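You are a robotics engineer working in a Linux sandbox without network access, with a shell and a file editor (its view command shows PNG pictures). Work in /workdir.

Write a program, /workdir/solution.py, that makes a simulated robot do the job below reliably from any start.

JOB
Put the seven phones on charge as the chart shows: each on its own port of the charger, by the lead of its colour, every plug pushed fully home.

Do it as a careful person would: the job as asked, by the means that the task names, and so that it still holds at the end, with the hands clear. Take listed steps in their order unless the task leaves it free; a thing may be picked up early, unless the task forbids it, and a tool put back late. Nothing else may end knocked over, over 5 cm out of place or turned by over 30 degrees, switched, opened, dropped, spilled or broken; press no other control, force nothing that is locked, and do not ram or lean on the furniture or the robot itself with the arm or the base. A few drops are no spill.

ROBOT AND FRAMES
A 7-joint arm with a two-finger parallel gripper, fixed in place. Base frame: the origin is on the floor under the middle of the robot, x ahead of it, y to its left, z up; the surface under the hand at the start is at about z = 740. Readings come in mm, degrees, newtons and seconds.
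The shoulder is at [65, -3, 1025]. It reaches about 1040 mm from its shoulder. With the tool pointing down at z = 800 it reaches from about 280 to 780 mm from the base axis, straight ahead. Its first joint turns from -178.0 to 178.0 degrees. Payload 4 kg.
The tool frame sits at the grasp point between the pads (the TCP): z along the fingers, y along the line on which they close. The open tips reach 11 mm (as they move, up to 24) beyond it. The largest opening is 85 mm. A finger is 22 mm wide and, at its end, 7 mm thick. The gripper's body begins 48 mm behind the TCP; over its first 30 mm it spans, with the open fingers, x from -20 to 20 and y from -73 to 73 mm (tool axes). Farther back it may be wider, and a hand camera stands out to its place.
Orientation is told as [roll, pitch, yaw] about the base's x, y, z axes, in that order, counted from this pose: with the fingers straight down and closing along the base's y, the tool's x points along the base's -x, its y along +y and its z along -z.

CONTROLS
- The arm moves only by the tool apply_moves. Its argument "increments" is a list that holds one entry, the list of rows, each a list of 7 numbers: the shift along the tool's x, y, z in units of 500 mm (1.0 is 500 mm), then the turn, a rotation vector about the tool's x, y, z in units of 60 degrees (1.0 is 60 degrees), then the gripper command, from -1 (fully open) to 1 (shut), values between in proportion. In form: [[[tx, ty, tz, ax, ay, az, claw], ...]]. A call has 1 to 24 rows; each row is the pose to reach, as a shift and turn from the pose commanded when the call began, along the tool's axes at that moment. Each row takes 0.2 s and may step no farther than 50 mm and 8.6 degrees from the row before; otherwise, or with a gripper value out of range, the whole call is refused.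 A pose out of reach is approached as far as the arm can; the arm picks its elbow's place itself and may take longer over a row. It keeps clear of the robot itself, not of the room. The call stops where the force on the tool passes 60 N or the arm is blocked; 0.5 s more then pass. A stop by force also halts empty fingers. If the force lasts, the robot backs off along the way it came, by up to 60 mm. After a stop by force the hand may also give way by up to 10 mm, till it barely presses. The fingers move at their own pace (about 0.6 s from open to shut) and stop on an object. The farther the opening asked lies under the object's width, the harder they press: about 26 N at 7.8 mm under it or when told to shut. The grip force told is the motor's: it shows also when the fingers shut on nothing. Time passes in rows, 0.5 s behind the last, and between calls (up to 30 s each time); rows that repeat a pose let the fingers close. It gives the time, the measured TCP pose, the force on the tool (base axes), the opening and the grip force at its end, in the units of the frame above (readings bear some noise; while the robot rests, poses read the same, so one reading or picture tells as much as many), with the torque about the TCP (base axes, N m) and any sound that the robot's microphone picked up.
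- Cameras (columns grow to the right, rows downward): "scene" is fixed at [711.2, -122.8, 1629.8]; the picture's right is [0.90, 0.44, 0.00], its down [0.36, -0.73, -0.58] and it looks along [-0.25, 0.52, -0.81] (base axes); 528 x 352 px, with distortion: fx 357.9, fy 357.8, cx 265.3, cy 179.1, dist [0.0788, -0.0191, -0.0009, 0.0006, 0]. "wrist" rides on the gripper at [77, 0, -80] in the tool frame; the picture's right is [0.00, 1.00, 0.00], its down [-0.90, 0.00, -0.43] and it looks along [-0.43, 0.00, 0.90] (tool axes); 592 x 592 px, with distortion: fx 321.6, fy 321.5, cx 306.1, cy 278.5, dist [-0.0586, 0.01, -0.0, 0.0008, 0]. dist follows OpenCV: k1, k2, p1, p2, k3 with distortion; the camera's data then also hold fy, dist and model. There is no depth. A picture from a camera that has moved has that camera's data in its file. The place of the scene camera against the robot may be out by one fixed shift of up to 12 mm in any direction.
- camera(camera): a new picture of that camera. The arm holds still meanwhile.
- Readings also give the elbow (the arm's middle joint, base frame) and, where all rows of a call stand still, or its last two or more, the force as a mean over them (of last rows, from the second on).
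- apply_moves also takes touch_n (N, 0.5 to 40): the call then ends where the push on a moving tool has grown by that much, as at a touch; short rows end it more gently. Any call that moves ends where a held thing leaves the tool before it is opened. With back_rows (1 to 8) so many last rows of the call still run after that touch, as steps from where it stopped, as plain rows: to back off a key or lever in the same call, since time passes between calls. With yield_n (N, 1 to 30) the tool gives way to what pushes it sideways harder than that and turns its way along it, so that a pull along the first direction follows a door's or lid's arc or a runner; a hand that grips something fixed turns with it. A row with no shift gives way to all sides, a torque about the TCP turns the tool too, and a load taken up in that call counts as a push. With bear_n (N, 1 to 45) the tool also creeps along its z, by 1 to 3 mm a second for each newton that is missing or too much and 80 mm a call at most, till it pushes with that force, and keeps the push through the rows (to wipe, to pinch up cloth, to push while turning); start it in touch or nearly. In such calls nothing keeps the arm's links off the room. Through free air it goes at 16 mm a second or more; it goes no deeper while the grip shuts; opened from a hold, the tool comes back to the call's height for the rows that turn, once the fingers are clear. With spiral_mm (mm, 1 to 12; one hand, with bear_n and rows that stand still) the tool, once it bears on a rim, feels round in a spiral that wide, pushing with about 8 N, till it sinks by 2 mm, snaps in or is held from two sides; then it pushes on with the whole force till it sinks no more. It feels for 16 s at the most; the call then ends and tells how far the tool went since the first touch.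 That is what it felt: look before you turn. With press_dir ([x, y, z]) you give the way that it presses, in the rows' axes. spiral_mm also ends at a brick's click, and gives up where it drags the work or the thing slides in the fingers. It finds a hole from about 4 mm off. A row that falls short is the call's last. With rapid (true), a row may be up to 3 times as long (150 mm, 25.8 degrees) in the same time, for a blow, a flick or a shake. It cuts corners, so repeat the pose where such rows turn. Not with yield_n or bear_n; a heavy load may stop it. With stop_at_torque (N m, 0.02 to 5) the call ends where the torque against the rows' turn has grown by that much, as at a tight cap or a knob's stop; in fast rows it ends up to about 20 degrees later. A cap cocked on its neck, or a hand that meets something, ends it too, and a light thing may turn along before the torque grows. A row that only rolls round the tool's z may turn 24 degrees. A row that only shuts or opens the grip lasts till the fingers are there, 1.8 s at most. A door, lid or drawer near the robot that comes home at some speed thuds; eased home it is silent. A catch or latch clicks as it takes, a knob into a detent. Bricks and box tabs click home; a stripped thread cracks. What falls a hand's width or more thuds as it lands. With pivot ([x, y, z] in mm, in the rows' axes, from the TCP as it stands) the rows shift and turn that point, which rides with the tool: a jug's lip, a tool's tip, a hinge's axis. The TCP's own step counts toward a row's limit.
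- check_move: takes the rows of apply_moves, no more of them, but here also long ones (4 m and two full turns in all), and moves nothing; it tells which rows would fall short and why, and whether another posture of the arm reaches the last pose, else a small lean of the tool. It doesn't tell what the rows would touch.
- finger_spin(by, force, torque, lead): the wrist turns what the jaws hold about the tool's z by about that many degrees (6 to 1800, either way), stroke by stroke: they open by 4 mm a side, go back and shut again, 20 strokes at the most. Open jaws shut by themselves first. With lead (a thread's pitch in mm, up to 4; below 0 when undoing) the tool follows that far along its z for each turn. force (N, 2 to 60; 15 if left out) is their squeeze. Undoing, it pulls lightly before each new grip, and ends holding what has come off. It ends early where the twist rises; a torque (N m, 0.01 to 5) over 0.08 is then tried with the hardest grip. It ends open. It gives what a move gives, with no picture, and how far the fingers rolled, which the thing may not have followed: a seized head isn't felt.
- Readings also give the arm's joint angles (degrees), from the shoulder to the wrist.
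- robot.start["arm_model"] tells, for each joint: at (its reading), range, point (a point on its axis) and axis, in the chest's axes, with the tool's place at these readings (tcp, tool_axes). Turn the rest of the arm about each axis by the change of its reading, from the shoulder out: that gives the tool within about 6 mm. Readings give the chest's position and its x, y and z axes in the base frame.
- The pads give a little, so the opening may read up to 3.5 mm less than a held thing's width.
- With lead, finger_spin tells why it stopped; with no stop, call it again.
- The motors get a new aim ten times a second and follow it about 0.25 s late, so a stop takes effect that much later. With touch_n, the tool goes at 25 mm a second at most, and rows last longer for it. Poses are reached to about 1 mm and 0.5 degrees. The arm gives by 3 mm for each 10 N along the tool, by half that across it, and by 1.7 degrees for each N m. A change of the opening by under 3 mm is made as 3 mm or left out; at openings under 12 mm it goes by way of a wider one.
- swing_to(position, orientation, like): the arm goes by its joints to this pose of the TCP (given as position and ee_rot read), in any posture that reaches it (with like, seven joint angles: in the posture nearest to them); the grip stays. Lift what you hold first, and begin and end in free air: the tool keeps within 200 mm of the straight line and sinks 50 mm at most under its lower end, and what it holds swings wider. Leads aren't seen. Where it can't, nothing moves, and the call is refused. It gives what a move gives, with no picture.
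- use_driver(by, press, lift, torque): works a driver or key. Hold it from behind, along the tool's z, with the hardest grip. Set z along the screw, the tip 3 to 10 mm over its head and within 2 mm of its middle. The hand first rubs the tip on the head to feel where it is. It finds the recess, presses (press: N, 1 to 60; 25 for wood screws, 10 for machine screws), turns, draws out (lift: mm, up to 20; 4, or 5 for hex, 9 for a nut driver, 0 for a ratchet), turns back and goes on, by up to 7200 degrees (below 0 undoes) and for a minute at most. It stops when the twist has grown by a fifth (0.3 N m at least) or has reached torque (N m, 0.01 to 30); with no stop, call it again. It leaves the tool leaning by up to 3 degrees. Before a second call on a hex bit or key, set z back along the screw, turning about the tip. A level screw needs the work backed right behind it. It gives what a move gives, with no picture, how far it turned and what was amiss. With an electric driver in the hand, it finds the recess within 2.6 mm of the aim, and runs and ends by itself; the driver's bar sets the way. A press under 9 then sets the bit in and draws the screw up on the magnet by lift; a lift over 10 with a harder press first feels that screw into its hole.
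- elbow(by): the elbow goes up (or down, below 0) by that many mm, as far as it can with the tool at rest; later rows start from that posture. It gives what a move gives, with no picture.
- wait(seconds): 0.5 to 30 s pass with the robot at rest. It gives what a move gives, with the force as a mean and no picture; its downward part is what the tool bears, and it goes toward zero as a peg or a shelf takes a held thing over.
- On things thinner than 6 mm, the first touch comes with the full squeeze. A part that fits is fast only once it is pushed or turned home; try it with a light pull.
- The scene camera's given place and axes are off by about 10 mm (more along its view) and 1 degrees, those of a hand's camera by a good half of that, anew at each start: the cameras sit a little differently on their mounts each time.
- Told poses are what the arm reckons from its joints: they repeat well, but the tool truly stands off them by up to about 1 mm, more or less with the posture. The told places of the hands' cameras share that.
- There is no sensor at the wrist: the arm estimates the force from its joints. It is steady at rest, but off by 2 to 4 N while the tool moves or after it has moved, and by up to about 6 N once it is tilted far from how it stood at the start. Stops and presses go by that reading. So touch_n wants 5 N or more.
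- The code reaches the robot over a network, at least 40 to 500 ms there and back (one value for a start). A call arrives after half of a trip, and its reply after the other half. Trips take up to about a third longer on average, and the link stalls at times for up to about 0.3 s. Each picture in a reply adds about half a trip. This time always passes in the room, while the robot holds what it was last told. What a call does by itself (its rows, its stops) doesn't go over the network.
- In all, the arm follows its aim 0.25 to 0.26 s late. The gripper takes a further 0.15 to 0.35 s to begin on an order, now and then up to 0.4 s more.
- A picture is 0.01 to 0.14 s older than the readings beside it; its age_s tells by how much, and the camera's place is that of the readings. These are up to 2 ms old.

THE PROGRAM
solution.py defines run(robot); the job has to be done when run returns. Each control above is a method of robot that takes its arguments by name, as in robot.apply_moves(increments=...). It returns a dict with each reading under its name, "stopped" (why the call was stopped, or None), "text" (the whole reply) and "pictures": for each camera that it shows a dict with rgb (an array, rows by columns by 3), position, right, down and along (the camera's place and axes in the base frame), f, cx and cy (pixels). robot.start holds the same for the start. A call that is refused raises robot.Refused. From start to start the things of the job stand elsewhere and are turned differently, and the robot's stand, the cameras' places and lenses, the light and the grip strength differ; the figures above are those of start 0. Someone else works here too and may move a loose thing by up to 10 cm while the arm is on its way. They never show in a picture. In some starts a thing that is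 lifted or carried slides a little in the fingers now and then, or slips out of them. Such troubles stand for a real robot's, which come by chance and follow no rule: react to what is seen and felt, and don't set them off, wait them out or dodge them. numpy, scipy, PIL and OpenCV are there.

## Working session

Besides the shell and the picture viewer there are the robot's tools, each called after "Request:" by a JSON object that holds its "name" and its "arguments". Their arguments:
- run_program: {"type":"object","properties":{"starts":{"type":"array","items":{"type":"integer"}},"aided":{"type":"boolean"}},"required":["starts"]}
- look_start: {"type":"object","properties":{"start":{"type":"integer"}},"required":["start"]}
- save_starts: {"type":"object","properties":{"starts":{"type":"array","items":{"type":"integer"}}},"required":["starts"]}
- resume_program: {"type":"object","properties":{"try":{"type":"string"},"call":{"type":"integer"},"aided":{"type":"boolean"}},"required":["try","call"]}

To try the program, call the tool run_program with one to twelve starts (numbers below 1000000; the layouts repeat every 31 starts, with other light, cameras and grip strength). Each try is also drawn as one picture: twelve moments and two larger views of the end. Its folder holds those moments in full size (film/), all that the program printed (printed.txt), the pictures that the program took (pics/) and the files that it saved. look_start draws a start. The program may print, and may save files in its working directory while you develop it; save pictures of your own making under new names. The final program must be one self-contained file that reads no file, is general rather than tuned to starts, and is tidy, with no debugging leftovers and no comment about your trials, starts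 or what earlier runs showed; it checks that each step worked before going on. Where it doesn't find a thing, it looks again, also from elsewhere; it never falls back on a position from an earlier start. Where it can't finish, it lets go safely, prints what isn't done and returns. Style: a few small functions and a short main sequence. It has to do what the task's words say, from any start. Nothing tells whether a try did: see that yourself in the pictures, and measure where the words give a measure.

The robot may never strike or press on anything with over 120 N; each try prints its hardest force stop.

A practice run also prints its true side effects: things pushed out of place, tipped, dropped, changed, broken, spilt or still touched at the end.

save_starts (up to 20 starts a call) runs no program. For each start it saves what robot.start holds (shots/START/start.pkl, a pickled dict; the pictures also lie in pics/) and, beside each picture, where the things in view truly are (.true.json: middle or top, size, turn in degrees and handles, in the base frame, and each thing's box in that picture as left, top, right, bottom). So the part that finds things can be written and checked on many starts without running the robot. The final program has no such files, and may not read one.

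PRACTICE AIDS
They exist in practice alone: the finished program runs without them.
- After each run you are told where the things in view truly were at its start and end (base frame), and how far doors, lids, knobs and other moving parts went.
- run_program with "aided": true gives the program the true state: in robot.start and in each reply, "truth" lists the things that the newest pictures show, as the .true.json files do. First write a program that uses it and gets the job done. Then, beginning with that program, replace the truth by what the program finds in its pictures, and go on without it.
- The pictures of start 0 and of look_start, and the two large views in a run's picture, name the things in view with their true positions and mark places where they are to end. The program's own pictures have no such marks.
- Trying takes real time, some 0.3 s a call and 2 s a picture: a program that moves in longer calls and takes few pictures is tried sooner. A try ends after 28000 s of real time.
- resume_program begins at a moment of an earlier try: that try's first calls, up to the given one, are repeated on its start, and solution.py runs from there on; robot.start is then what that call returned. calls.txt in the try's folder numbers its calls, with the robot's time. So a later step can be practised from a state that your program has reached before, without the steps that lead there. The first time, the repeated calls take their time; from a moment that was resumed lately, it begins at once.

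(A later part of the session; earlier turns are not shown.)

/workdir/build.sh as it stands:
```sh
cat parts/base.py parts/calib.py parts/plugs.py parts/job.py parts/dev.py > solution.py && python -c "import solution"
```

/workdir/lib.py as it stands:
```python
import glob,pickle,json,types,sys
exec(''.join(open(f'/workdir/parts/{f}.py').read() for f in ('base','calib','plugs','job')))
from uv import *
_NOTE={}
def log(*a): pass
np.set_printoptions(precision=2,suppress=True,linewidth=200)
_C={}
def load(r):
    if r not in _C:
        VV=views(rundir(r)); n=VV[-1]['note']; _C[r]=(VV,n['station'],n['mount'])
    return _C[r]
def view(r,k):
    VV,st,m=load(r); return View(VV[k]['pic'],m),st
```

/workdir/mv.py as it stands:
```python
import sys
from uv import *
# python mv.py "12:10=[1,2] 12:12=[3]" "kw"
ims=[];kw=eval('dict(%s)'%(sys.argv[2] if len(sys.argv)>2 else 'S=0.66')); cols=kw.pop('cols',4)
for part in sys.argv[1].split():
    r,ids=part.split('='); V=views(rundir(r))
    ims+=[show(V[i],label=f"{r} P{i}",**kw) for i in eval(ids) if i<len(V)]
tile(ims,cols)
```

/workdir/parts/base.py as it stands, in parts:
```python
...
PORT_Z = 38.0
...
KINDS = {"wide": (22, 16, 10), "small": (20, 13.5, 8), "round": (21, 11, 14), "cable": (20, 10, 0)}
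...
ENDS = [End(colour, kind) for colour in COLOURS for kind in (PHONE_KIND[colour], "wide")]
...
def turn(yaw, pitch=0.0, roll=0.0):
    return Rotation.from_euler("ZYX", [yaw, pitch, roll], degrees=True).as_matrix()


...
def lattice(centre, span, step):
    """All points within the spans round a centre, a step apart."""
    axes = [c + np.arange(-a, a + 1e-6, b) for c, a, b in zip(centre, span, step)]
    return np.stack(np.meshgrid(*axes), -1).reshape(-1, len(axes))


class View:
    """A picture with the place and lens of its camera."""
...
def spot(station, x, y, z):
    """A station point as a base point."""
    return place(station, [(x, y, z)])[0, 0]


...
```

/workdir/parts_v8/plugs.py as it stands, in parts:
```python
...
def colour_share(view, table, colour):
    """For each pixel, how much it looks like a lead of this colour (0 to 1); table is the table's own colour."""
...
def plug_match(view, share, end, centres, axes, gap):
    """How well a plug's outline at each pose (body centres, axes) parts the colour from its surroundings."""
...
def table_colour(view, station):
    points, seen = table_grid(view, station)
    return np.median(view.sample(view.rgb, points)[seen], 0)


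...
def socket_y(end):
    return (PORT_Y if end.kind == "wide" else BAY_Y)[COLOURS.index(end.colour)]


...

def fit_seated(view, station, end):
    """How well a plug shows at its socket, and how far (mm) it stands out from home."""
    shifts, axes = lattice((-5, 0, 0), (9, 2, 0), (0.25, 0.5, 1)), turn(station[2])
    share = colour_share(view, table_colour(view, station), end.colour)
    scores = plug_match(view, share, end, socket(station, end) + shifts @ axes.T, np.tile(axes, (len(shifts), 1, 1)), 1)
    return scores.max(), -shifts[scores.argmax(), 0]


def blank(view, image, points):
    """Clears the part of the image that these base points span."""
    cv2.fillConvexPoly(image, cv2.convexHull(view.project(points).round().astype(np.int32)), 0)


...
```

```bash
cd /workdir && cat runs/032_start321/log.txt | grep -v "^ socket \(yellow\|blue\|orange\|green\|black\)" | cut -c1-150 | sed 's/End(colour=//g'; python mv.py "32:321=[9,-5]" "S=1.3,cols=2"
```

```text
coarse [428.  483.   39.5] [458.  512.   42.5] 0.8234421327686692
station [462.9 519.6  44.9] 1 [ 3.38 -0.32 -1.17 -0.22  0.48 -0.11] 438
 socket white small 0.04 2.75
 socket white wide 0.67 0.75
 socket red small 0.04 -0.25
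 socket red wide 1.12 -1.25
left ['white', kind='small'), 'red', kind='small')]
bring white small press (-4, 0, 0) [ 44.9 -20.    0. ]
 lower 0 [ 0.98 -2.17 -0.94]
 down [ 0.38 -0.77 -0.64] [1.6, 1.0, 1.2]
 shut [ 0.18 -0.67  0.46] 0.0 22.5
bring white small press (-8, 0, -16) [ 44.9 -20.    0. ]
 lower 0 [ 0.91 -1.95 -1.04]
 down [ 0.11 -0.65  0.06] [0.5, -0.1, 1.7]
 shut [ 0.11 -0.65  0.06] 0.0 23.1
bring red small press (-4, 0, 0) [ 44.9 -10.    0. ]
 lower 0 [ 0.03 -1.04 -1.13]
 down [-0.27 -0.04 -0.03] [0.3, 0.0, -0.5]
 shut [-0.07 -0.14 -0.23] 0.0 22.2
bring red small press (-8, 0, -16) [ 44.9 -10.    0. ]
 lower 0 [ 0.27 -1.22 -1.53]
 down [-0.43  0.08  0.07] [0.2, 0.5, 0.8]
 shut [-0.23 -0.12 -0.23] 0.0 21.7
 seen red [('small', array([-17.71, 288.3 ]), 48, 1.14, -0.12)]
 seen white [('small', array([-78.06, 403.  ]), 57, 1.18, -0.22)]
bring white small True [102. -20.   0.]
 seen white [('small', array([-78.06, 403.23]), 56, 1.2, -0.4)]
 tilt [0. 0. 0. 0.] 1 1.03
 way [0. 0. 0.] 0.018 0.018
 lower 0 [-0.11 -1.66 -1.3 ]
 down [ 0.19 -0.76 -0.9 ] [0.9, 1.3, 1.4]
 shut [ 0.49 -0.46  0.6 ] 13.7 28.1
 lined [-10.26   0.1    0.58]
 felt True [ 3.54 -0.32 -0.22] [-0.35 -0.07  2.2 ]
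 pushed [ 3.74  1.25 -0.32] [-21.06  -6.97   4.4 ] 13.7 snap 
 seen red [('small', array([-18.06, 288.24]), 48, 1.17, -0.15)]
bring red small True [ 44.9 -20.    0. ]
 seen red [('small', array([-18.23, 288.42]), 50, 1.17, -0.37)]
 tilt [ 0.  0. -2.  1.] 0 1.13
 draw back 53 [-54. 250.] [ 89.9 -10.    0. ]
 way [0. 0. 0.] 0.0 0.0
 lower 0 [ 1.12 -1.59 -0.96]
 down [ 0.42 -0.29 -0.66] [1.3, 0.8, 1.4]
 shut [ 0.42 -0.39 -0.76] 2.5 27.9
bring red small True [ 44.9 -10.    0. ]
 seen red [('small', array([-84.  , 260.71]), 37, 1.25, -0.46)]
bring red small True [ 82. -10.   0.]
 seen red [('small', array([-84., 261.]), 37, 1.26, -0.47)]
 tilt [0. 0. 0. 1.] 0 1.19
 way [0. 0. 0.] 0.001 0.001
 lower 0 [ 1.31 -1.17 -0.68]
 down [-0.09  0.33  0.52] [0.8, 0.2, 0.8]
 shut [0.11 0.23 0.42] 13.7 28.1
 lined [-9.7   0.39  0.65]
 felt True [ 3.32 -0.1  -1.05] [-1.55 -0.57 -0.5 ]
 pushed [ 2.82  1.05 -1.15] [-22.47  -7.39   4.  ] 13.7 snap 
 socket white small 0.94 0.25
 socket white wide 0.04 -4.0
 socket red small 1.2 -0.5
 socket red wide 1.15 -0.75
left ['white', kind='wide')]
bring white wide press (-4, 0, 0) [44.9  0.   0. ]
 lower 0 [ 1.12 -0.69 -0.43]
 down [-0.08 -0.39 -0.23] [1.1, 2.1, 1.3]
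 shut [ 0.02 -0.39 -0.13] 0.0 22.8
bring white wide press (-8, 0, -16) None
 seen white [('small', array([-56.65, 120.65]), -31, 0.89, -0.03)]
bring white wide True [14.  0.  0.]
 seen white [('wide', array([-57.18, 119.88]), -19, 0.85, 0.1)]
 tilt [ 0.  0. -4.  8.] 25 0.69
 way [0. 0. 0.] 0.033 0.033
 lower 0 [ 0.88 -1.01  3.95]
 lower -38 [ 2.03 -1.25  0.95]
 down [ 0.18 -0.31 -0.55] [1.0, 1.2, 0.2]
 shut [ 0.28 -0.41 -0.35] 5.9 25.8
bring white wide True [26.  0.  0.]
 seen white [('wide', array([-38.71, 118.  ]), -17, 1.14, 0.3)]
 tilt [0.5 0.  2.  4. ] 10 1.02
 way [ 0. -8.  0.] 0.108 0.061
 lower 0 [ 0.56 -1.6  -0.41]
 down [ 0.26 -0.2  -0.41] [1.6, 0.0, 0.0]
 shut [ 0.26 -0.1  -0.31] 16.5 27.4
 lined [-12.32  -0.35   0.32]
 felt True [ 2.99 -0.27  0.22] [-1.91 -1.21  2.7 ]
 pushed [ 4.3   0.31 -0.88] [-22.62  -4.71   6.  ] 16.5 snap 
 socket white small 0.93 0.5
 socket white wide 1.26 -0.25
 socket red small 1.19 -0.25
 socket red wide 1.15 -1.0
left []
```

View /workdir/v/a.png

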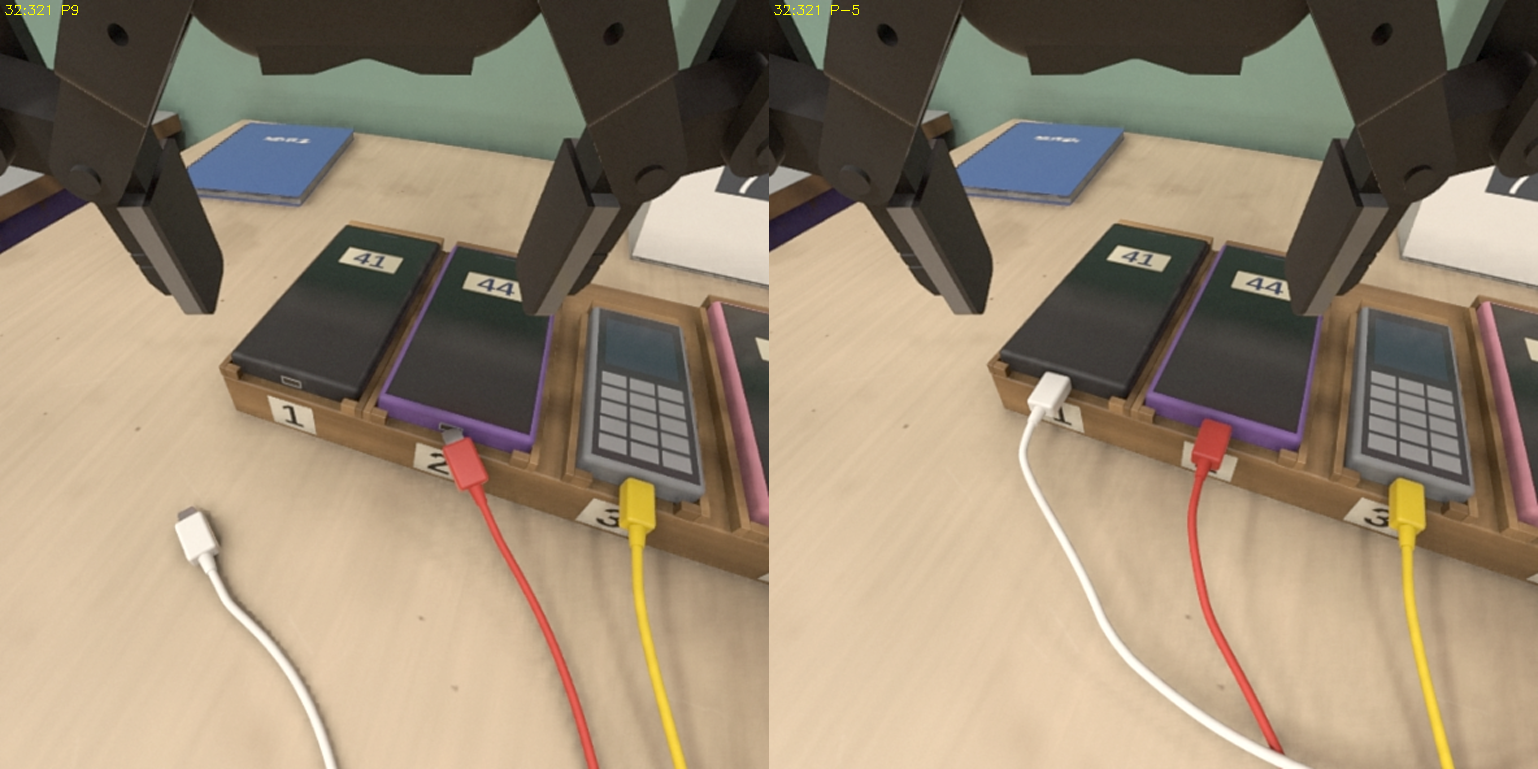

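```bash
cd /workdir && cat > tsk.py <<'EOF'
from lib import *
import collections
def fit2(view, station, end):
    tries = lattice((-5, 0, 0), (9, 2, 16), (0.25, 0.5, 4))
    axes = Rotation.from_euler("z", station[2] + tries[:, 2:], degrees=True).as_matrix()
    half = KINDS[end.kind][0] / 2
    centres = spot(station, 0, socket_y(end), PORT_Z) + tries[:, :2] @ turn(station[2])[:, :2].T - half * axes[:, :, 0]
    share = colour_share(view, table_colour(view, station), end.colour)
    scores = plug_match(view, share, end, centres, axes, 1)
    k=scores.argmax()
    return scores.max(), -tries[k,0], tries[k,1], tries[k,2]
R=collections.defaultdict(list)
for d in sorted(glob.glob('runs/02[1-4]_*'))+sorted(glob.glob('runs/03[02]_*')):
    r=f"{int(d[5:8])}:{d.split('start')[1]}"
    VV,st,m=load(r); ks=[i for i,v in enumerate(VV) if 'check_sockets' in v['tag']]
    for g in range(0,len(ks),5):
        vs=dict(zip((350,186,-186,-300,0),[View(VV[k]['pic'],m) for k in ks[g:g+5]]))
        if len(vs)<5: continue
        for end in ENDS:
            v=vs[min(vs,key=lambda a:abs(a-socket_y(end)))]
            R[end].append((r,g//5,*fit_seated(v,st,end),*fit2(v,st,end)))
    _C.clear()
pickle.dump({tuple(k):v for k,v in R.items()},open('tsk.pkl','wb'))
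for e,L in R.items():
    A=np.array([l[2:] for l in L]); ok=np.array([not l[0].startswith('3') for l in L])
    print(*e,'score',np.sort(A[ok,0])[:4],'med',round(np.median(A[ok,0]),2),'yaw',dict(collections.Counter(A[ok,5].astype(int).tolist())))
    print('    odd',[(l[0],l[1],*np.round(l[2:],2).tolist()) for l in L if abs(l[7])>=8 and l[4]>0.45])
EOF
timeout 570 python tsk.py
```

```text
Traceback (most recent call last):
  File "/workdir/tsk.py", line 22, in <module>
    _C.clear()
    ^^
NameError: name '_C' is not defined
```

```bash
cd /workdir && sed -i 's/    _C.clear()/    lib._C.clear()/; 1a import lib' tsk.py && timeout 570 python tsk.py
```

```text
white small score [0.87 0.89 0.93 0.95] med 1.08 yaw {0: 45, 4: 3}
    odd []
white wide score [0.84 1.   1.08 1.17] med 1.28 yaw {0: 48}
    odd [('30:321', 3, 0.69, 1.0, 1.25, 1.25, 0.0, -12.0), ('32:321', 0, 0.67, 0.75, 1.27, 1.0, 0.0, -12.0)]
red small score [1.13 1.14 1.14 1.15] med 1.19 yaw {0: 45, 4: 3}
    odd [('30:321', 0, 0.33, -3.5, 1.19, 6.25, -2.0, 16.0)]
red wide score [1.09 1.09 1.1  1.1 ] med 1.13 yaw {0: 48}
    odd []
yellow round score [0.95 0.95 0.95 0.96] med 1.03 yaw {0: 48}
    odd []
yellow wide score [1.05 1.06 1.06 1.06] med 1.1 yaw {0: 48}
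    odd []
blue small score [1.15 1.18 1.19 1.19] med 1.24 yaw {0: 47, -4: 1}
    odd []
blue wide score [0.95 0.96 0.98 0.98] med 1.03 yaw {0: 48}
    odd []
orange small score [1.13 1.13 1.13 1.13] med 1.17 yaw {0: 46, -4: 2}
    odd []
orange wide score [1.06 1.08 1.09 1.09] med 1.12 yaw {0: 48}
    odd []
green round score [1.08 1.12 1.13 1.13] med 1.17 yaw {0: 48}
    odd []
green wide score [1.02 1.06 1.07 1.07] med 1.11 yaw {0: 48}
    odd []
black small score [0.83 0.9  0.9  0.9 ] med 0.94 yaw {0: 47, -4: 1}
    odd []
black wide score [0.52 0.53 0.56 0.58] med 0.66 yaw {0: 48}
    odd []
```

```bash
cd /workdir && python - <<'EOF'
s=open('parts/plugs.py').read()
a=s.index('def fit_seated('); b=s.index('def blank(')
print(s[a:b])
s=s[:a]+'''def fit_seated(view, station, end):
    """How well a plug shows at its socket, and how far (mm) it stands out from home; askew counts as standing out."""
    tries = lattice((-5, 0, 0), (9, 2, 16), (0.25, 0.5, 4))
    axes = Rotation.from_euler("z", station[2] + tries[:, 2:], degrees=True).as_matrix()
    noses = spot(station, 0, socket_y(end), PORT_Z) + tries[:, :2] @ turn(station[2])[:, :2].T
    share = colour_share(view, table_colour(view, station), end.colour)
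    scores = plug_match(view, share, end, noses - KINDS[end.kind][0] / 2 * axes[:, :, 0], axes, 1)
    x, _, skew = tries[scores.argmax()]
    return scores.max(), max(-x, 4) if abs(skew) > 6 else -x


'''+s[b:]
open('parts/plugs.py','w').write(s)
EOF
sh build.sh && python - <<'EOF'
from lib import *
import pickle
for r,ks in (('32:321',range(9,14)),('31:321',range(9,14)),('24:213',range(-5,0))):
    VV,st,m=load(r); vs=dict(zip((350,186,-186,-300,0),[View(VV[k]['pic'],m) for k in ks]))
    print(r,[tuple(np.round(fit_seated(vs[min(vs,key=lambda a:abs(a-socket_y(e)))],st,e),2).tolist()) for e in ENDS])
R=pickle.load(open('tsk.pkl','rb'))
d=np.array([l[5]-l[3] for L in R.values() for l in L if not l[0].startswith('3')]); print(d.min(),d.max())
EOF
```

```text
def fit_seated(view, station, end):
    """How well a plug shows at its socket, and how far (mm) it stands out from home."""
    shifts, axes = lattice((-5, 0, 0), (9, 2, 0), (0.25, 0.5, 1)), turn(station[2])
    share = colour_share(view, table_colour(view, station), end.colour)
    scores = plug_match(view, share, end, socket(station, end) + shifts @ axes.T, np.tile(axes, (len(shifts), 1, 1)), 1)
    return scores.max(), -shifts[scores.argmax(), 0]



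32:321 [(0.07, 4.0), (1.27, 4.0), (0.21, 4.0), (1.12, -1.25), (1.02, -1.5), (1.09, -1.5), (1.24, -1.0), (1.02, -1.25), (1.14, -1.25), (1.11, -1.5), (1.18, -2.0), (1.11, -1.5), (0.92, -1.75), (0.65, -1.0)]
31:321 [(1.07, -0.75), (1.29, -0.25), (1.14, 6.0), (1.14, -1.0), (1.04, -1.5), (1.1, -1.5), (1.25, -1.0), (1.02, -1.0), (1.16, -1.25), (1.13, -1.25), (1.18, -1.75), (1.13, -1.25), (0.91, -1.5), (0.65, -1.0)]
24:213 [(1.16, 1.0), (1.23, 1.5), (1.21, 0.5), (1.16, 0.25), (1.11, -0.0), (1.15, -0.25), (1.24, -0.0), (1.08, 0.5), (1.18, -0.0), (1.18, -0.0), (1.18, -0.5), (1.17, -0.0), (0.94, -0.5), (0.69, 0.5)]
-0.25 0.25
```

Request:
{"name": "run_program", "arguments": {"starts": [341,342,343,344,345,346,347,348,349,350,352,354], "aided": false}}

```text
start 341: the program ran to its end; ended at 1091 s after 640 calls; force stops 0; side effects: none; picture: runs/033_start341/film.png
truly, at the start (base frame, mm): white phone lead middle [73.0, 573.0, 742.0]; wide white plug middle [179.0, 594.0, 744.0], turned -67.0 degrees; small white plug middle [161.0, 634.0, 744.0], turned -67.0 degrees; red phone lead middle [186.0, 542.0, 742.0]; wide red plug middle [293.0, 548.0, 744.0], turned -75.0 degrees; small red plug middle [281.0, 590.0, 744.0], turned -75.0 degrees; yellow phone lead middle [324.0, 431.0, 742.0]; wide yellow plug middle [396.0, 514.0, 744.0], turned -32.0 degrees; round yellow plug middle [358.0, 534.0, 744.0], turned -30.0 degrees; blue phone lead middle [369.0, 388.0, 744.0]; wide blue plug middle [473.0, 416.0, 744.0], turned -64.0 degrees; small blue plug middle [452.0, 456.0, 744.0], turned -65.0 degrees; orange phone lead middle [450.0, 320.0, 742.0]; wide orange plug middle [539.0, 381.0, 744.0], turned -67.0 degrees; small orange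 plug middle [555.0, 340.0, 744.0], turned -67.0 degrees; green phone lead middle [508.0, 182.0, 743.0]
truly, at the end (base frame, mm): white phone lead middle [312.0, 563.0, 767.0]; wide white plug middle [469.0, 499.0, 777.0], turned -45.0 degrees; small white plug middle [249.0, 718.0, 777.0], turned -45.0 degrees; red phone lead middle [338.0, 510.0, 760.0]; wide red plug middle [488.0, 480.0, 777.0], turned -45.0 degrees; small red plug middle [308.0, 660.0, 777.0], turned -45.0 degrees; yellow phone lead middle [369.0, 464.0, 758.0]; wide yellow plug middle [507.0, 460.0, 777.0], turned -45.0 degrees; round yellow plug middle [369.0, 604.0, 777.0], turned -45.0 degrees; blue phone lead middle [406.0, 419.0, 758.0]; wide blue plug middle [526.0, 441.0, 777.0], turned -45.0 degrees; small blue plug middle [424.0, 544.0, 777.0], turned -45.0 degrees; orange phone lead middle [511.0, 311.0, 758.0]; wide orange plug middle [545.0, 422.0, 777.0], turned -45.0 degrees; small orange plug middle [629.0, 339.0, 777.0], turned -45.0 degrees; green phone lead middle [557.0, 271.0, 759.0]

start 342: the program ran to its end; ended at 1413 s after 847 calls; force stops 0; side effects: none; picture: runs/033_start342/film.png
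truly, at the start (base frame, mm): white phone lead middle [36.0, 549.0, 743.0]; wide white plug middle [107.0, 630.0, 745.0], turned -35.0 degrees; small white plug middle [69.0, 651.0, 744.0], turned -31.0 degrees; red phone lead middle [67.0, 543.0, 743.0]; wide red plug middle [173.0, 561.0, 744.0], turned -66.0 degrees; small red plug middle [156.0, 602.0, 744.0], turned -68.0 degrees; yellow phone lead middle [134.0, 368.0, 742.0]; wide yellow plug middle [242.0, 372.0, 744.0], turned -76.0 degrees; round yellow plug middle [235.0, 416.0, 744.0], turned -77.0 degrees; blue phone lead middle [225.0, 374.0, 743.0]; wide blue plug middle [329.0, 400.0, 744.0], turned -64.0 degrees; small blue plug middle [309.0, 439.0, 744.0], turned -63.0 degrees; orange phone lead middle [327.0, 230.0, 742.0]; wide orange plug middle [407.0, 302.0, 744.0], turned -60.0 degrees; small orange plug middle [428.0, 264.0, 744.0], turned -60.0 degrees; green phone lead middle [345.0, 135.0, 742.0]
truly, at the end (base frame, mm): white phone lead middle [211.0, 527.0, 788.0]; wide white plug middle [363.0, 463.0, 777.0], turned -45.0 degrees; small white plug middle [143.0, 683.0, 777.0], turned -45.0 degrees; red phone lead middle [231.0, 474.0, 761.0]; wide red plug middle [382.0, 444.0, 777.0], turned -45.0 degrees; small red plug middle [201.0, 625.0, 777.0], turned -45.0 degrees; yellow phone lead middle [263.0, 428.0, 758.0]; wide yellow plug middle [401.0, 425.0, 777.0], turned -45.0 degrees; round yellow plug middle [263.0, 569.0, 777.0], turned -45.0 degrees; blue phone lead middle [300.0, 383.0, 758.0]; wide blue plug middle [420.0, 406.0, 777.0], turned -45.0 degrees; small blue plug middle [317.0, 509.0, 777.0], turned -45.0 degrees; orange phone lead middle [405.0, 276.0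, 758.0]; wide orange plug middle [439.0, 387.0, 777.0], turned -45.0 degrees; small orange plug middle [523.0, 304.0, 777.0], turned -45.0 degrees; green phone lead middle [450.0, 236.0, 759.0]

start 343: the program ran to its end; ended at 1207 s after 703 calls; force stops 0; side effects: none; picture: runs/033_start343/film.png
truly, at the start (base frame, mm): white phone lead middle [-62.0, 768.0, 742.0]; wide white plug middle [45.0, 781.0, 744.0], turned -71.0 degrees; small white plug middle [30.0, 823.0, 744.0], turned -71.0 degrees; red phone lead middle [103.0, 575.0, 743.0]; wide red plug middle [194.0, 626.0, 744.0], turned -49.0 degrees; small red plug middle [170.0, 661.0, 744.0], turned -49.0 degrees; yellow phone lead middle [137.0, 522.0, 743.0]; wide yellow plug middle [242.0, 551.0, 744.0], turned -64.0 degrees; round yellow plug middle [224.0, 588.0, 744.0], turned -61.0 degrees; blue phone lead middle [262.0, 479.0, 742.0]; wide blue plug middle [369.0, 477.0, 744.0], turned -79.0 degrees; small blue plug middle [361.0, 520.0, 744.0], turned -79.0 degrees; orange phone lead middle [263.0, 318.0, 742.0]; wide orange plug middle [343.0, 391.0, 744.0], turned -59.0 degrees; small orange plug middle [365.0, 353.0, 744.0], turned -59.0 degrees; green phone lead middle [423.0, 266.0, 742.0]
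truly, at the end (base frame, mm): white phone lead middle [171.0, 632.0, 766.0]; wide white plug middle [327.0, 569.0, 777.0], turned -45.0 degrees; small white plug middle [108.0, 788.0, 777.0], turned -44.0 degrees; red phone lead middle [196.0, 581.0, 760.0]; wide red plug middle [346.0, 550.0, 777.0], turned -45.0 degrees; small red plug middle [166.0, 731.0, 777.0], turned -45.0 degrees; yellow phone lead middle [228.0, 534.0, 758.0]; wide yellow plug middle [365.0, 531.0, 777.0], turned -45.0 degrees; round yellow plug middle [227.0, 674.0, 777.0], turned -44.0 degrees; blue phone lead middle [264.0, 490.0, 758.0]; wide blue plug middle [385.0, 512.0, 777.0], turned -45.0 degrees; small blue plug middle [282.0, 614.0, 777.0], turned -45.0 degrees; orange phone lead middle [370.0, 382.0, 758.0]; wide orange plug middle [404.0, 493.0, 777.0], turned -45.0 degrees; small orange plug middle [487.0, 410.0, 777.0], turned -45.0 degrees; green phone lead middle [415.0, 342.0, 759.0]

start 344: the program ran to its end; ended at 1032 s after 658 calls; force stops 0; side effects: none; picture: runs/033_start344/film.png
truly, at the start (base frame, mm): white phone lead middle [75.0, 572.0, 742.0]; wide white plug middle [177.0, 608.0, 744.0], turned -59.0 degrees; small white plug middle [154.0, 645.0, 744.0], turned -59.0 degrees; red phone lead middle [225.0, 445.0, 742.0]; wide red plug middle [274.0, 540.0, 744.0], turned -15.0 degrees; small red plug middle [231.0, 552.0, 744.0], turned -15.0 degrees; yellow phone lead middle [299.0, 375.0, 742.0]; wide yellow plug middle [346.0, 472.0, 744.0], turned -14.0 degrees; round yellow plug middle [304.0, 486.0, 744.0], turned -14.0 degrees; blue phone lead middle [365.0, 294.0, 742.0]; wide blue plug middle [425.0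, 383.0, 744.0], turned -23.0 degrees; small blue plug middle [385.0, 400.0, 744.0], turned -22.0 degrees; orange phone lead middle [331.0, 251.0, 744.0]; wide orange plug middle [424.0, 304.0, 745.0], turned -77.0 degrees; small orange plug middle [442.0, 253.0, 745.0], turned -78.0 degrees; green phone lead middle [512.0, 154.0, 742.0]
truly, at the end (base frame, mm): white phone lead middle [277.0, 527.0, 767.0]; wide white plug middle [433.0, 463.0, 777.0], turned -45.0 degrees; small white plug middle [214.0, 683.0, 777.0], turned -45.0 degrees; red phone lead middle [302.0, 475.0, 760.0]; wide red plug middle [452.0, 444.0, 777.0], turned -45.0 degrees; small red plug middle [272.0, 625.0, 777.0], turned -45.0 degrees; yellow phone lead middle [334.0, 428.0, 758.0]; wide yellow plug middle [471.0, 425.0, 777.0], turned -45.0 degrees; round yellow plug middle [333.0, 569.0, 777.0], turned -45.0 degrees; blue phone lead middle [371.0, 383.0, 758.0]; wide blue plug middle [491.0, 406.0, 777.0], turned -45.0 degrees; small blue plug middle [388.0, 509.0, 777.0], turned -45.0 degrees; orange phone lead middle [475.0, 277.0, 759.0]; wide orange plug middle [510.0, 387.0, 777.0], turned -45.0 degrees; small orange plug middle [593.0, 303.0, 777.0], turned -45.0 degrees; green phone lead middle [514.0, 244.0, 759.0]

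start 345: the program ran to its end; ended at 1288 s after 747 calls; force stops 0; side effects: none; picture: runs/033_start345/film.png
truly, at the start (base frame, mm): white phone lead middle [12.0, 474.0, 742.0]; wide white plug middle [114.0, 507.0, 744.0], turned -61.0 degrees; small white plug middle [93.0, 545.0, 744.0], turned -61.0 degrees; red phone lead middle [151.0, 449.0, 742.0]; wide red plug middle [236.0, 515.0, 744.0], turned -41.0 degrees; small red plug middle [202.0, 543.0, 744.0], turned -41.0 degrees; yellow phone lead middle [235.0, 332.0, 743.0]; wide yellow plug middle [292.0, 417.0, 744.0], turned -18.0 degrees; round yellow plug middle [255.0, 445.0, 744.0], turned -22.0 degrees; blue phone lead middle [278.0, 265.0, 743.0]; wide blue plug middle [348.0, 355.0, 744.0], turned -30.0 degrees; small blue plug middle [310.0, 358.0, 745.0], turned -29.0 degrees; orange phone lead middle [420.0, 208.0, 742.0]; wide orange plug middle [423.0, 316.0, 744.0], turned -14.0 degrees; small orange plug middle [466.0, 305.0, 744.0], turned -14.0 degrees; green phone lead middle [473.0, 80.0, 742.0]
truly, at the end (base frame, mm): white phone lead middle [242.0, 491.0, 767.0]; wide white plug middle [398.0, 428.0, 777.0], turned -45.0 degrees; small white plug middle [179.0, 647.0, 777.0], turned -45.0 degrees; red phone lead middle [267.0, 439.0, 760.0]; wide red plug middle [417.0, 409.0, 777.0], turned -45.0 degrees; small red plug middle [237.0, 589.0, 777.0], turned -45.0 degrees; yellow phone lead middle [298.0, 393.0, 758.0]; wide yellow plug middle [436.0, 390.0, 777.0], turned -45.0 degrees; round yellow plug middle [298.0, 534.0, 777.0], turned -45.0 degrees; blue phone lead middle [335.0, 349.0, 757.0]; wide blue plug middle [455.0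, 370.0, 777.0], turned -45.0 degrees; small blue plug middle [353.0, 473.0, 777.0], turned -45.0 degrees; orange phone lead middle [441.0, 241.0, 758.0]; wide orange plug middle [474.0, 352.0, 777.0], turned -45.0 degrees; small orange plug middle [558.0, 268.0, 777.0], turned -45.0 degrees; green phone lead middle [485.0, 201.0, 759.0]

start 346: the program ran to its end; ended at 1441 s after 774 calls; force stops 0; side effects: none; picture: runs/033_start346/film.png
truly, at the start (base frame, mm): white phone lead middle [86.0, 672.0, 742.0]; wide white plug middle [181.0, 721.0, 744.0], turned -51.0 degrees; small white plug middle [153.0, 755.0, 744.0], turned -51.0 degrees; red phone lead middle [157.0, 490.0, 742.0]; wide red plug middle [220.0, 577.0, 744.0], turned -24.0 degrees; small red plug middle [180.0, 595.0, 744.0], turned -24.0 degrees; yellow phone lead middle [254.0, 435.0, 742.0]; wide yellow plug middle [324.0, 516.0, 744.0], turned -29.0 degrees; round yellow plug middle [287.0, 540.0, 744.0], turned -29.0 degrees; blue phone lead middle [323.0, 376.0, 742.0]; wide blue plug middle [404.0, 446.0, 744.0], turned -37.0 degrees; small blue plug middle [369.0, 473.0, 744.0], turned -37.0 degrees; orange phone lead middle [383.0, 289.0, 743.0]; wide orange plug middle [429.0, 386.0, 744.0], turned -38.0 degrees; small orange plug middle [464.0, 359.0, 745.0], turned -38.0 degrees; green phone lead middle [444.0, 298.0, 743.0]
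truly, at the end (base frame, mm): white phone lead middle [241.0, 632.0, 765.0]; wide white plug middle [398.0, 569.0, 777.0], turned -45.0 degrees; small white plug middle [179.0, 788.0, 777.0], turned -43.0 degrees; red phone lead middle [270.0, 579.0, 759.0]; wide red plug middle [417.0, 550.0, 777.0], turned -45.0 degrees; small red plug middle [237.0, 730.0, 777.0], turned -44.0 degrees; yellow phone lead middle [298.0, 535.0, 758.0]; wide yellow plug middle [436.0, 531.0, 777.0], turned -45.0 degrees; round yellow plug middle [298.0, 675.0, 777.0], turned -45.0 degrees; blue phone lead middle [335.0, 490.0, 757.0]; wide blue plug middle [455.0, 512.0, 777.0], turned -45.0 degrees; small blue plug middle [353.0, 615.0, 777.0], turned -45.0 degrees; orange phone lead middle [440.0, 382.0, 758.0]; wide orange plug middle [474.0, 493.0, 777.0], turned -45.0 degrees; small orange plug middle [558.0, 410.0, 777.0], turned -45.0 degrees; green phone lead middle [485.0, 343.0, 758.0]

start 347: the program ran to its end; ended at 1086 s after 618 calls; force stops 0; side effects: none; picture: runs/033_start347/film.png
truly, at the start (base frame, mm): white phone lead middle [46.0, 623.0, 742.0]; wide white plug middle [151.0, 648.0, 744.0], turned -65.0 degrees; small white plug middle [132.0, 688.0, 744.0], turned -65.0 degrees; red phone lead middle [144.0, 459.0, 742.0]; wide red plug middle [206.0, 547.0, 744.0], turned -24.0 degrees; small red plug middle [166.0, 564.0, 744.0], turned -24.0 degrees; yellow phone lead middle [226.0, 384.0, 742.0]; wide yellow plug middle [315.0, 445.0, 744.0], turned -44.0 degrees; round yellow plug middle [286.0, 478.0, 744.0], turned -44.0 degrees; blue phone lead middle [309.0, 379.0, 742.0]; wide blue plug middle [390.0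, 441.0, 744.0], turned -52.0 degrees; small blue plug middle [363.0, 476.0, 744.0], turned -52.0 degrees; orange phone lead middle [358.0, 265.0, 742.0]; wide orange plug middle [443.0, 330.0, 744.0], turned -65.0 degrees; small orange plug middle [462.0, 290.0, 744.0], turned -65.0 degrees; green phone lead middle [460.0, 214.0, 742.0]
truly, at the end (base frame, mm): white phone lead middle [241.0, 563.0, 767.0]; wide white plug middle [398.0, 499.0, 777.0], turned -45.0 degrees; small white plug middle [179.0, 718.0, 777.0], turned -45.0 degrees; red phone lead middle [267.0, 510.0, 760.0]; wide red plug middle [417.0, 480.0, 777.0], turned -45.0 degrees; small red plug middle [237.0, 660.0, 777.0], turned -45.0 degrees; yellow phone lead middle [298.0, 464.0, 758.0]; wide yellow plug middle [436.0, 461.0, 777.0], turned -45.0 degrees; round yellow plug middle [297.0, 605.0, 777.0], turned -45.0 degrees; blue phone lead middle [343.0, 413.0, 758.0]; wide blue plug middle [455.0, 441.0, 777.0], turned -45.0 degrees; small blue plug middle [353.0, 544.0, 777.0], turned -45.0 degrees; orange phone lead middle [440.0, 312.0, 759.0]; wide orange plug middle [474.0, 422.0, 777.0], turned -45.0 degrees; small orange plug middle [558.0, 339.0, 777.0], turned -45.0 degrees; green phone lead middle [485.0, 272.0, 759.0]

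start 348: the program ran to its end; ended at 1195 s after 764 calls; force stops 0; side effects: none; picture: runs/033_start348/film.png
truly, at the start (base frame, mm): white phone lead middle [524.0, 469.0, 742.0]; wide white plug middle [627.0, 441.0, 744.0], turned -93.0 degrees; small white plug middle [630.0, 485.0, 744.0], turned -93.0 degrees; red phone lead middle [418.0, 384.0, 742.0]; wide red plug middle [502.0, 316.0, 744.0], turned -117.0 degrees; small red plug middle [522.0, 356.0, 744.0], turned -117.0 degrees; yellow phone lead middle [538.0, 263.0, 742.0]; wide yellow plug middle [642.0, 245.0, 744.0], turned -93.0 degrees; round yellow plug middle [648.0, 289.0, 744.0], turned -93.0 degrees; blue phone lead middle [508.0, 94.0, 743.0]; wide blue plug middle [612.0, 78.0, 745.0], turned -86.0 degrees; small blue plug middle [613.0, 124.0, 744.0], turned -86.0 degrees; orange phone lead middle [526.0, 15.0, 744.0]; wide orange plug middle [635.0, 18.0, 744.0], turned -97.0 degrees; small orange plug middle [625.0, -23.0, 745.0], turned -100.0 degrees; green phone lead middle [494.0, -166.0, 742.0]
truly, at the end (base frame, mm): white phone lead middle [618.0, 326.0, 766.0]; wide white plug middle [684.0, 171.0, 777.0], turned -90.0 degrees; small white plug middle [684.0, 481.0, 777.0], turned -89.0 degrees; red phone lead middle [600.0, 272.0, 760.0]; wide red plug middle [684.0, 144.0, 777.0], turned -90.0 degrees; small red plug middle [684.0, 399.0, 777.0], turned -90.0 degrees; yellow phone lead middle [589.0, 214.0, 758.0]; wide yellow plug middle [684.0, 117.0, 777.0], turned -90.0 degrees; round yellow plug middle [688.0, 316.0, 777.0], turned -90.0 degrees; blue phone lead middle [583.0, 158.0, 758.0]; wide blue plug middle [684.0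, 90.0, 777.0], turned -90.0 degrees; small blue plug middle [684.0, 235.0, 777.0], turned -90.0 degrees; orange phone lead middle [582.0, 8.0, 757.0]; wide orange plug middle [684.0, 63.0, 777.0], turned -90.0 degrees; small orange plug middle [684.0, -55.0, 777.0], turned -90.0 degrees; green phone lead middle [585.0, -51.0, 759.0]

start 349: the program ran to its end; ended at 1010 s after 622 calls; force stops 0; side effects: none; picture: runs/033_start349/film.png
truly, at the start (base frame, mm): white phone lead middle [68.0, 625.0, 742.0]; wide white plug middle [170.0, 658.0, 744.0], turned -60.0 degrees; small white plug middle [148.0, 696.0, 744.0], turned -60.0 degrees; red phone lead middle [122.0, 507.0, 742.0]; wide red plug middle [229.0, 515.0, 744.0], turned -74.0 degrees; small red plug middle [217.0, 557.0, 744.0], turned -74.0 degrees; yellow phone lead middle [219.0, 462.0, 745.0]; wide yellow plug middle [305.0, 524.0, 744.0], turned -43.0 degrees; round yellow plug middle [275.0, 556.0, 744.0], turned -43.0 degrees; blue phone lead middle [273.0, 384.0, 743.0]; wide blue plug middle [365.0, 431.0, 744.0], turned -49.0 degrees; small blue plug middle [347.0, 467.0, 744.0], turned -48.0 degrees; orange phone lead middle [339.0, 334.0, 742.0]; wide orange plug middle [422.0, 400.0, 744.0], turned -62.0 degrees; small orange plug middle [443.0, 362.0, 744.0], turned -64.0 degrees; green phone lead middle [439.0, 221.0, 742.0]
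truly, at the end (base frame, mm): white phone lead middle [241.0, 562.0, 769.0]; wide white plug middle [398.0, 499.0, 777.0], turned -45.0 degrees; small white plug middle [179.0, 718.0, 777.0], turned -45.0 degrees; red phone lead middle [267.0, 510.0, 760.0]; wide red plug middle [417.0, 480.0, 777.0], turned -45.0 degrees; small red plug middle [237.0, 660.0, 777.0], turned -45.0 degrees; yellow phone lead middle [299.0, 465.0, 761.0]; wide yellow plug middle [436.0, 460.0, 777.0], turned -45.0 degrees; round yellow plug middle [297.0, 605.0, 777.0], turned -45.0 degrees; blue phone lead middle [336.0, 419.0, 758.0]; wide blue plug middle [455.0, 441.0, 777.0], turned -45.0 degrees; small blue plug middle [353.0, 544.0, 777.0], turned -45.0 degrees; orange phone lead middle [441.0, 311.0, 758.0]; wide orange plug middle [475.0, 422.0, 777.0], turned -45.0 degrees; small orange plug middle [558.0, 339.0, 777.0], turned -45.0 degrees; green phone lead middle [485.0, 272.0, 759.0]

start 350: the program ran to its end; ended at 1190 s after 679 calls; force stops 0; side effects: none; picture: runs/033_start350/film.png
truly, at the start (base frame, mm): white phone lead middle [-41.0, 697.0, 742.0]; wide white plug middle [66.0, 704.0, 744.0], turned -74.0 degrees; small white plug middle [54.0, 747.0, 744.0], turned -74.0 degrees; red phone lead middle [103.0, 584.0, 744.0]; wide red plug middle [185.0, 653.0, 744.0], turned -38.0 degrees; small red plug middle [151.0, 681.0, 744.0], turned -39.0 degrees; yellow phone lead middle [119.0, 530.0, 742.0]; wide yellow plug middle [226.0, 545.0, 744.0], turned -68.0 degrees; round yellow plug middle [214.0, 587.0, 744.0], turned -68.0 degrees; blue phone lead middle [268.0, 400.0, 742.0]; wide blue plug middle [330.0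, 486.0, 744.0], turned -24.0 degrees; small blue plug middle [291.0, 505.0, 744.0], turned -24.0 degrees; orange phone lead middle [256.0, 326.0, 743.0]; wide orange plug middle [319.0, 413.0, 746.0], turned -48.0 degrees; small orange plug middle [350.0, 380.0, 744.0], turned -47.0 degrees; green phone lead middle [330.0, 266.0, 742.0]
truly, at the end (base frame, mm): white phone lead middle [171.0, 633.0, 767.0]; wide white plug middle [327.0, 569.0, 777.0], turned -45.0 degrees; small white plug middle [108.0, 789.0, 777.0], turned -44.0 degrees; red phone lead middle [196.0, 580.0, 760.0]; wide red plug middle [346.0, 550.0, 777.0], turned -45.0 degrees; small red plug middle [166.0, 731.0, 777.0], turned -45.0 degrees; yellow phone lead middle [228.0, 534.0, 758.0]; wide yellow plug middle [365.0, 531.0, 777.0], turned -45.0 degrees; round yellow plug middle [227.0, 675.0, 777.0], turned -45.0 degrees; blue phone lead middle [265.0, 489.0, 758.0]; wide blue plug middle [384.0, 512.0, 777.0], turned -45.0 degrees; small blue plug middle [282.0, 615.0, 777.0], turned -45.0 degrees; orange phone lead middle [369.0, 383.0, 758.0]; wide orange plug middle [404.0, 493.0, 777.0], turned -45.0 degrees; small orange plug middle [487.0, 410.0, 777.0], turned -45.0 degrees; green phone lead middle [414.0, 343.0, 759.0]

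start 352: the program ran to its end; ended at 1154 s after 786 calls; force stops 0; side effects: none; picture: runs/033_start352/film.png
truly, at the start (base frame, mm): white phone lead middle [62.0, 533.0, 742.0]; wide white plug middle [149.0, 596.0, 745.0], turned -41.0 degrees; small white plug middle [116.0, 626.0, 744.0], turned -42.0 degrees; red phone lead middle [135.0, 574.0, 742.0]; wide red plug middle [212.0, 649.0, 744.0], turned -34.0 degrees; small red plug middle [175.0, 674.0, 744.0], turned -34.0 degrees; yellow phone lead middle [176.0, 478.0, 742.0]; wide yellow plug middle [272.0, 526.0, 744.0], turned -51.0 degrees; round yellow plug middle [247.0, 563.0, 744.0], turned -51.0 degrees; blue phone lead middle [288.0, 482.0, 742.0]; wide blue plug middle [389.0, 509.0, 744.0], turned -69.0 degrees; small blue plug middle [373.0, 551.0, 744.0], turned -70.0 degrees; orange phone lead middle [313.0, 326.0, 743.0]; wide orange plug middle [385.0, 396.0, 744.0], turned -48.0 degrees; small orange plug middle [272.0, 420.0, 748.0], turned 29.0 degrees; green phone lead middle [422.0, 312.0, 742.0]
truly, at the end (base frame, mm): white phone lead middle [241.0, 633.0, 766.0]; wide white plug middle [398.0, 569.0, 777.0], turned -45.0 degrees; small white plug middle [179.0, 789.0, 777.0], turned -45.0 degrees; red phone lead middle [267.0, 581.0, 760.0]; wide red plug middle [417.0, 550.0, 777.0], turned -45.0 degrees; small red plug middle [236.0, 731.0, 777.0], turned -45.0 degrees; yellow phone lead middle [298.0, 534.0, 758.0]; wide yellow plug middle [436.0, 531.0, 777.0], turned -45.0 degrees; round yellow plug middle [298.0, 675.0, 777.0], turned -45.0 degrees; blue phone lead middle [339.0, 486.0, 758.0]; wide blue plug middle [455.0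, 512.0, 777.0], turned -45.0 degrees; small blue plug middle [353.0, 615.0, 777.0], turned -45.0 degrees; orange phone lead middle [442.0, 381.0, 758.0]; wide orange plug middle [475.0, 493.0, 777.0], turned -45.0 degrees; small orange plug middle [558.0, 410.0, 777.0], turned -45.0 degrees; green phone lead middle [485.0, 342.0, 759.0]

start 354: the program ran to its end; ended at 1668 s after 1137 calls; force stops 0; side effects: none; picture: runs/033_start354/film.png
truly, at the start (base frame, mm): white phone lead middle [34.0, 634.0, 742.0]; wide white plug middle [125.0, 691.0, 744.0], turned -46.0 degrees; small white plug middle [95.0, 722.0, 744.0], turned -46.0 degrees; red phone lead middle [117.0, 426.0, 743.0]; wide red plug middle [156.0, 525.0, 745.0], turned -9.0 degrees; small red plug middle [113.0, 534.0, 744.0], turned -10.0 degrees; yellow phone lead middle [173.0, 468.0, 744.0]; wide yellow plug middle [240.0, 540.0, 744.0], turned -37.0 degrees; round yellow plug middle [207.0, 569.0, 744.0], turned -37.0 degrees; blue phone lead middle [319.0, 371.0, 743.0]; wide blue plug middle [381.0, 462.0, 744.0], turned -23.0 degrees; small blue plug middle [338.0, 473.0, 744.0], turned -22.0 degrees; orange phone lead middle [287.0, 313.0, 743.0]; wide orange plug middle [388.0, 399.0, 745.0], turned -63.0 degrees; small orange plug middle [386.0, 245.0, 744.0], turned -111.0 degrees; green phone lead middle [445.0, 223.0, 743.0]
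truly, at the end (base frame, mm): white phone lead middle [206.0, 598.0, 766.0]; wide white plug middle [362.0, 534.0, 777.0], turned -45.0 degrees; small white plug middle [143.0, 754.0, 777.0], turned -45.0 degrees; red phone lead middle [232.0, 546.0, 759.0]; wide red plug middle [382.0, 515.0, 777.0], turned -45.0 degrees; small red plug middle [201.0, 696.0, 777.0], turned -45.0 degrees; yellow phone lead middle [270.0, 500.0, 759.0]; wide yellow plug middle [401.0, 496.0, 777.0], turned -45.0 degrees; round yellow plug middle [262.0, 640.0, 777.0], turned -45.0 degrees; blue phone lead middle [301.0, 454.0, 757.0]; wide blue plug middle [420.0, 477.0, 777.0], turned -45.0 degrees; small blue plug middle [317.0, 580.0, 777.0], turned -45.0 degrees; orange phone lead middle [405.0, 347.0, 758.0]; wide orange plug middle [439.0, 458.0, 777.0], turned -45.0 degrees; small orange plug middle [523.0, 375.0, 777.0], turned -45.0 degrees; green phone lead middle [451.0, 307.0, 759.0]
```

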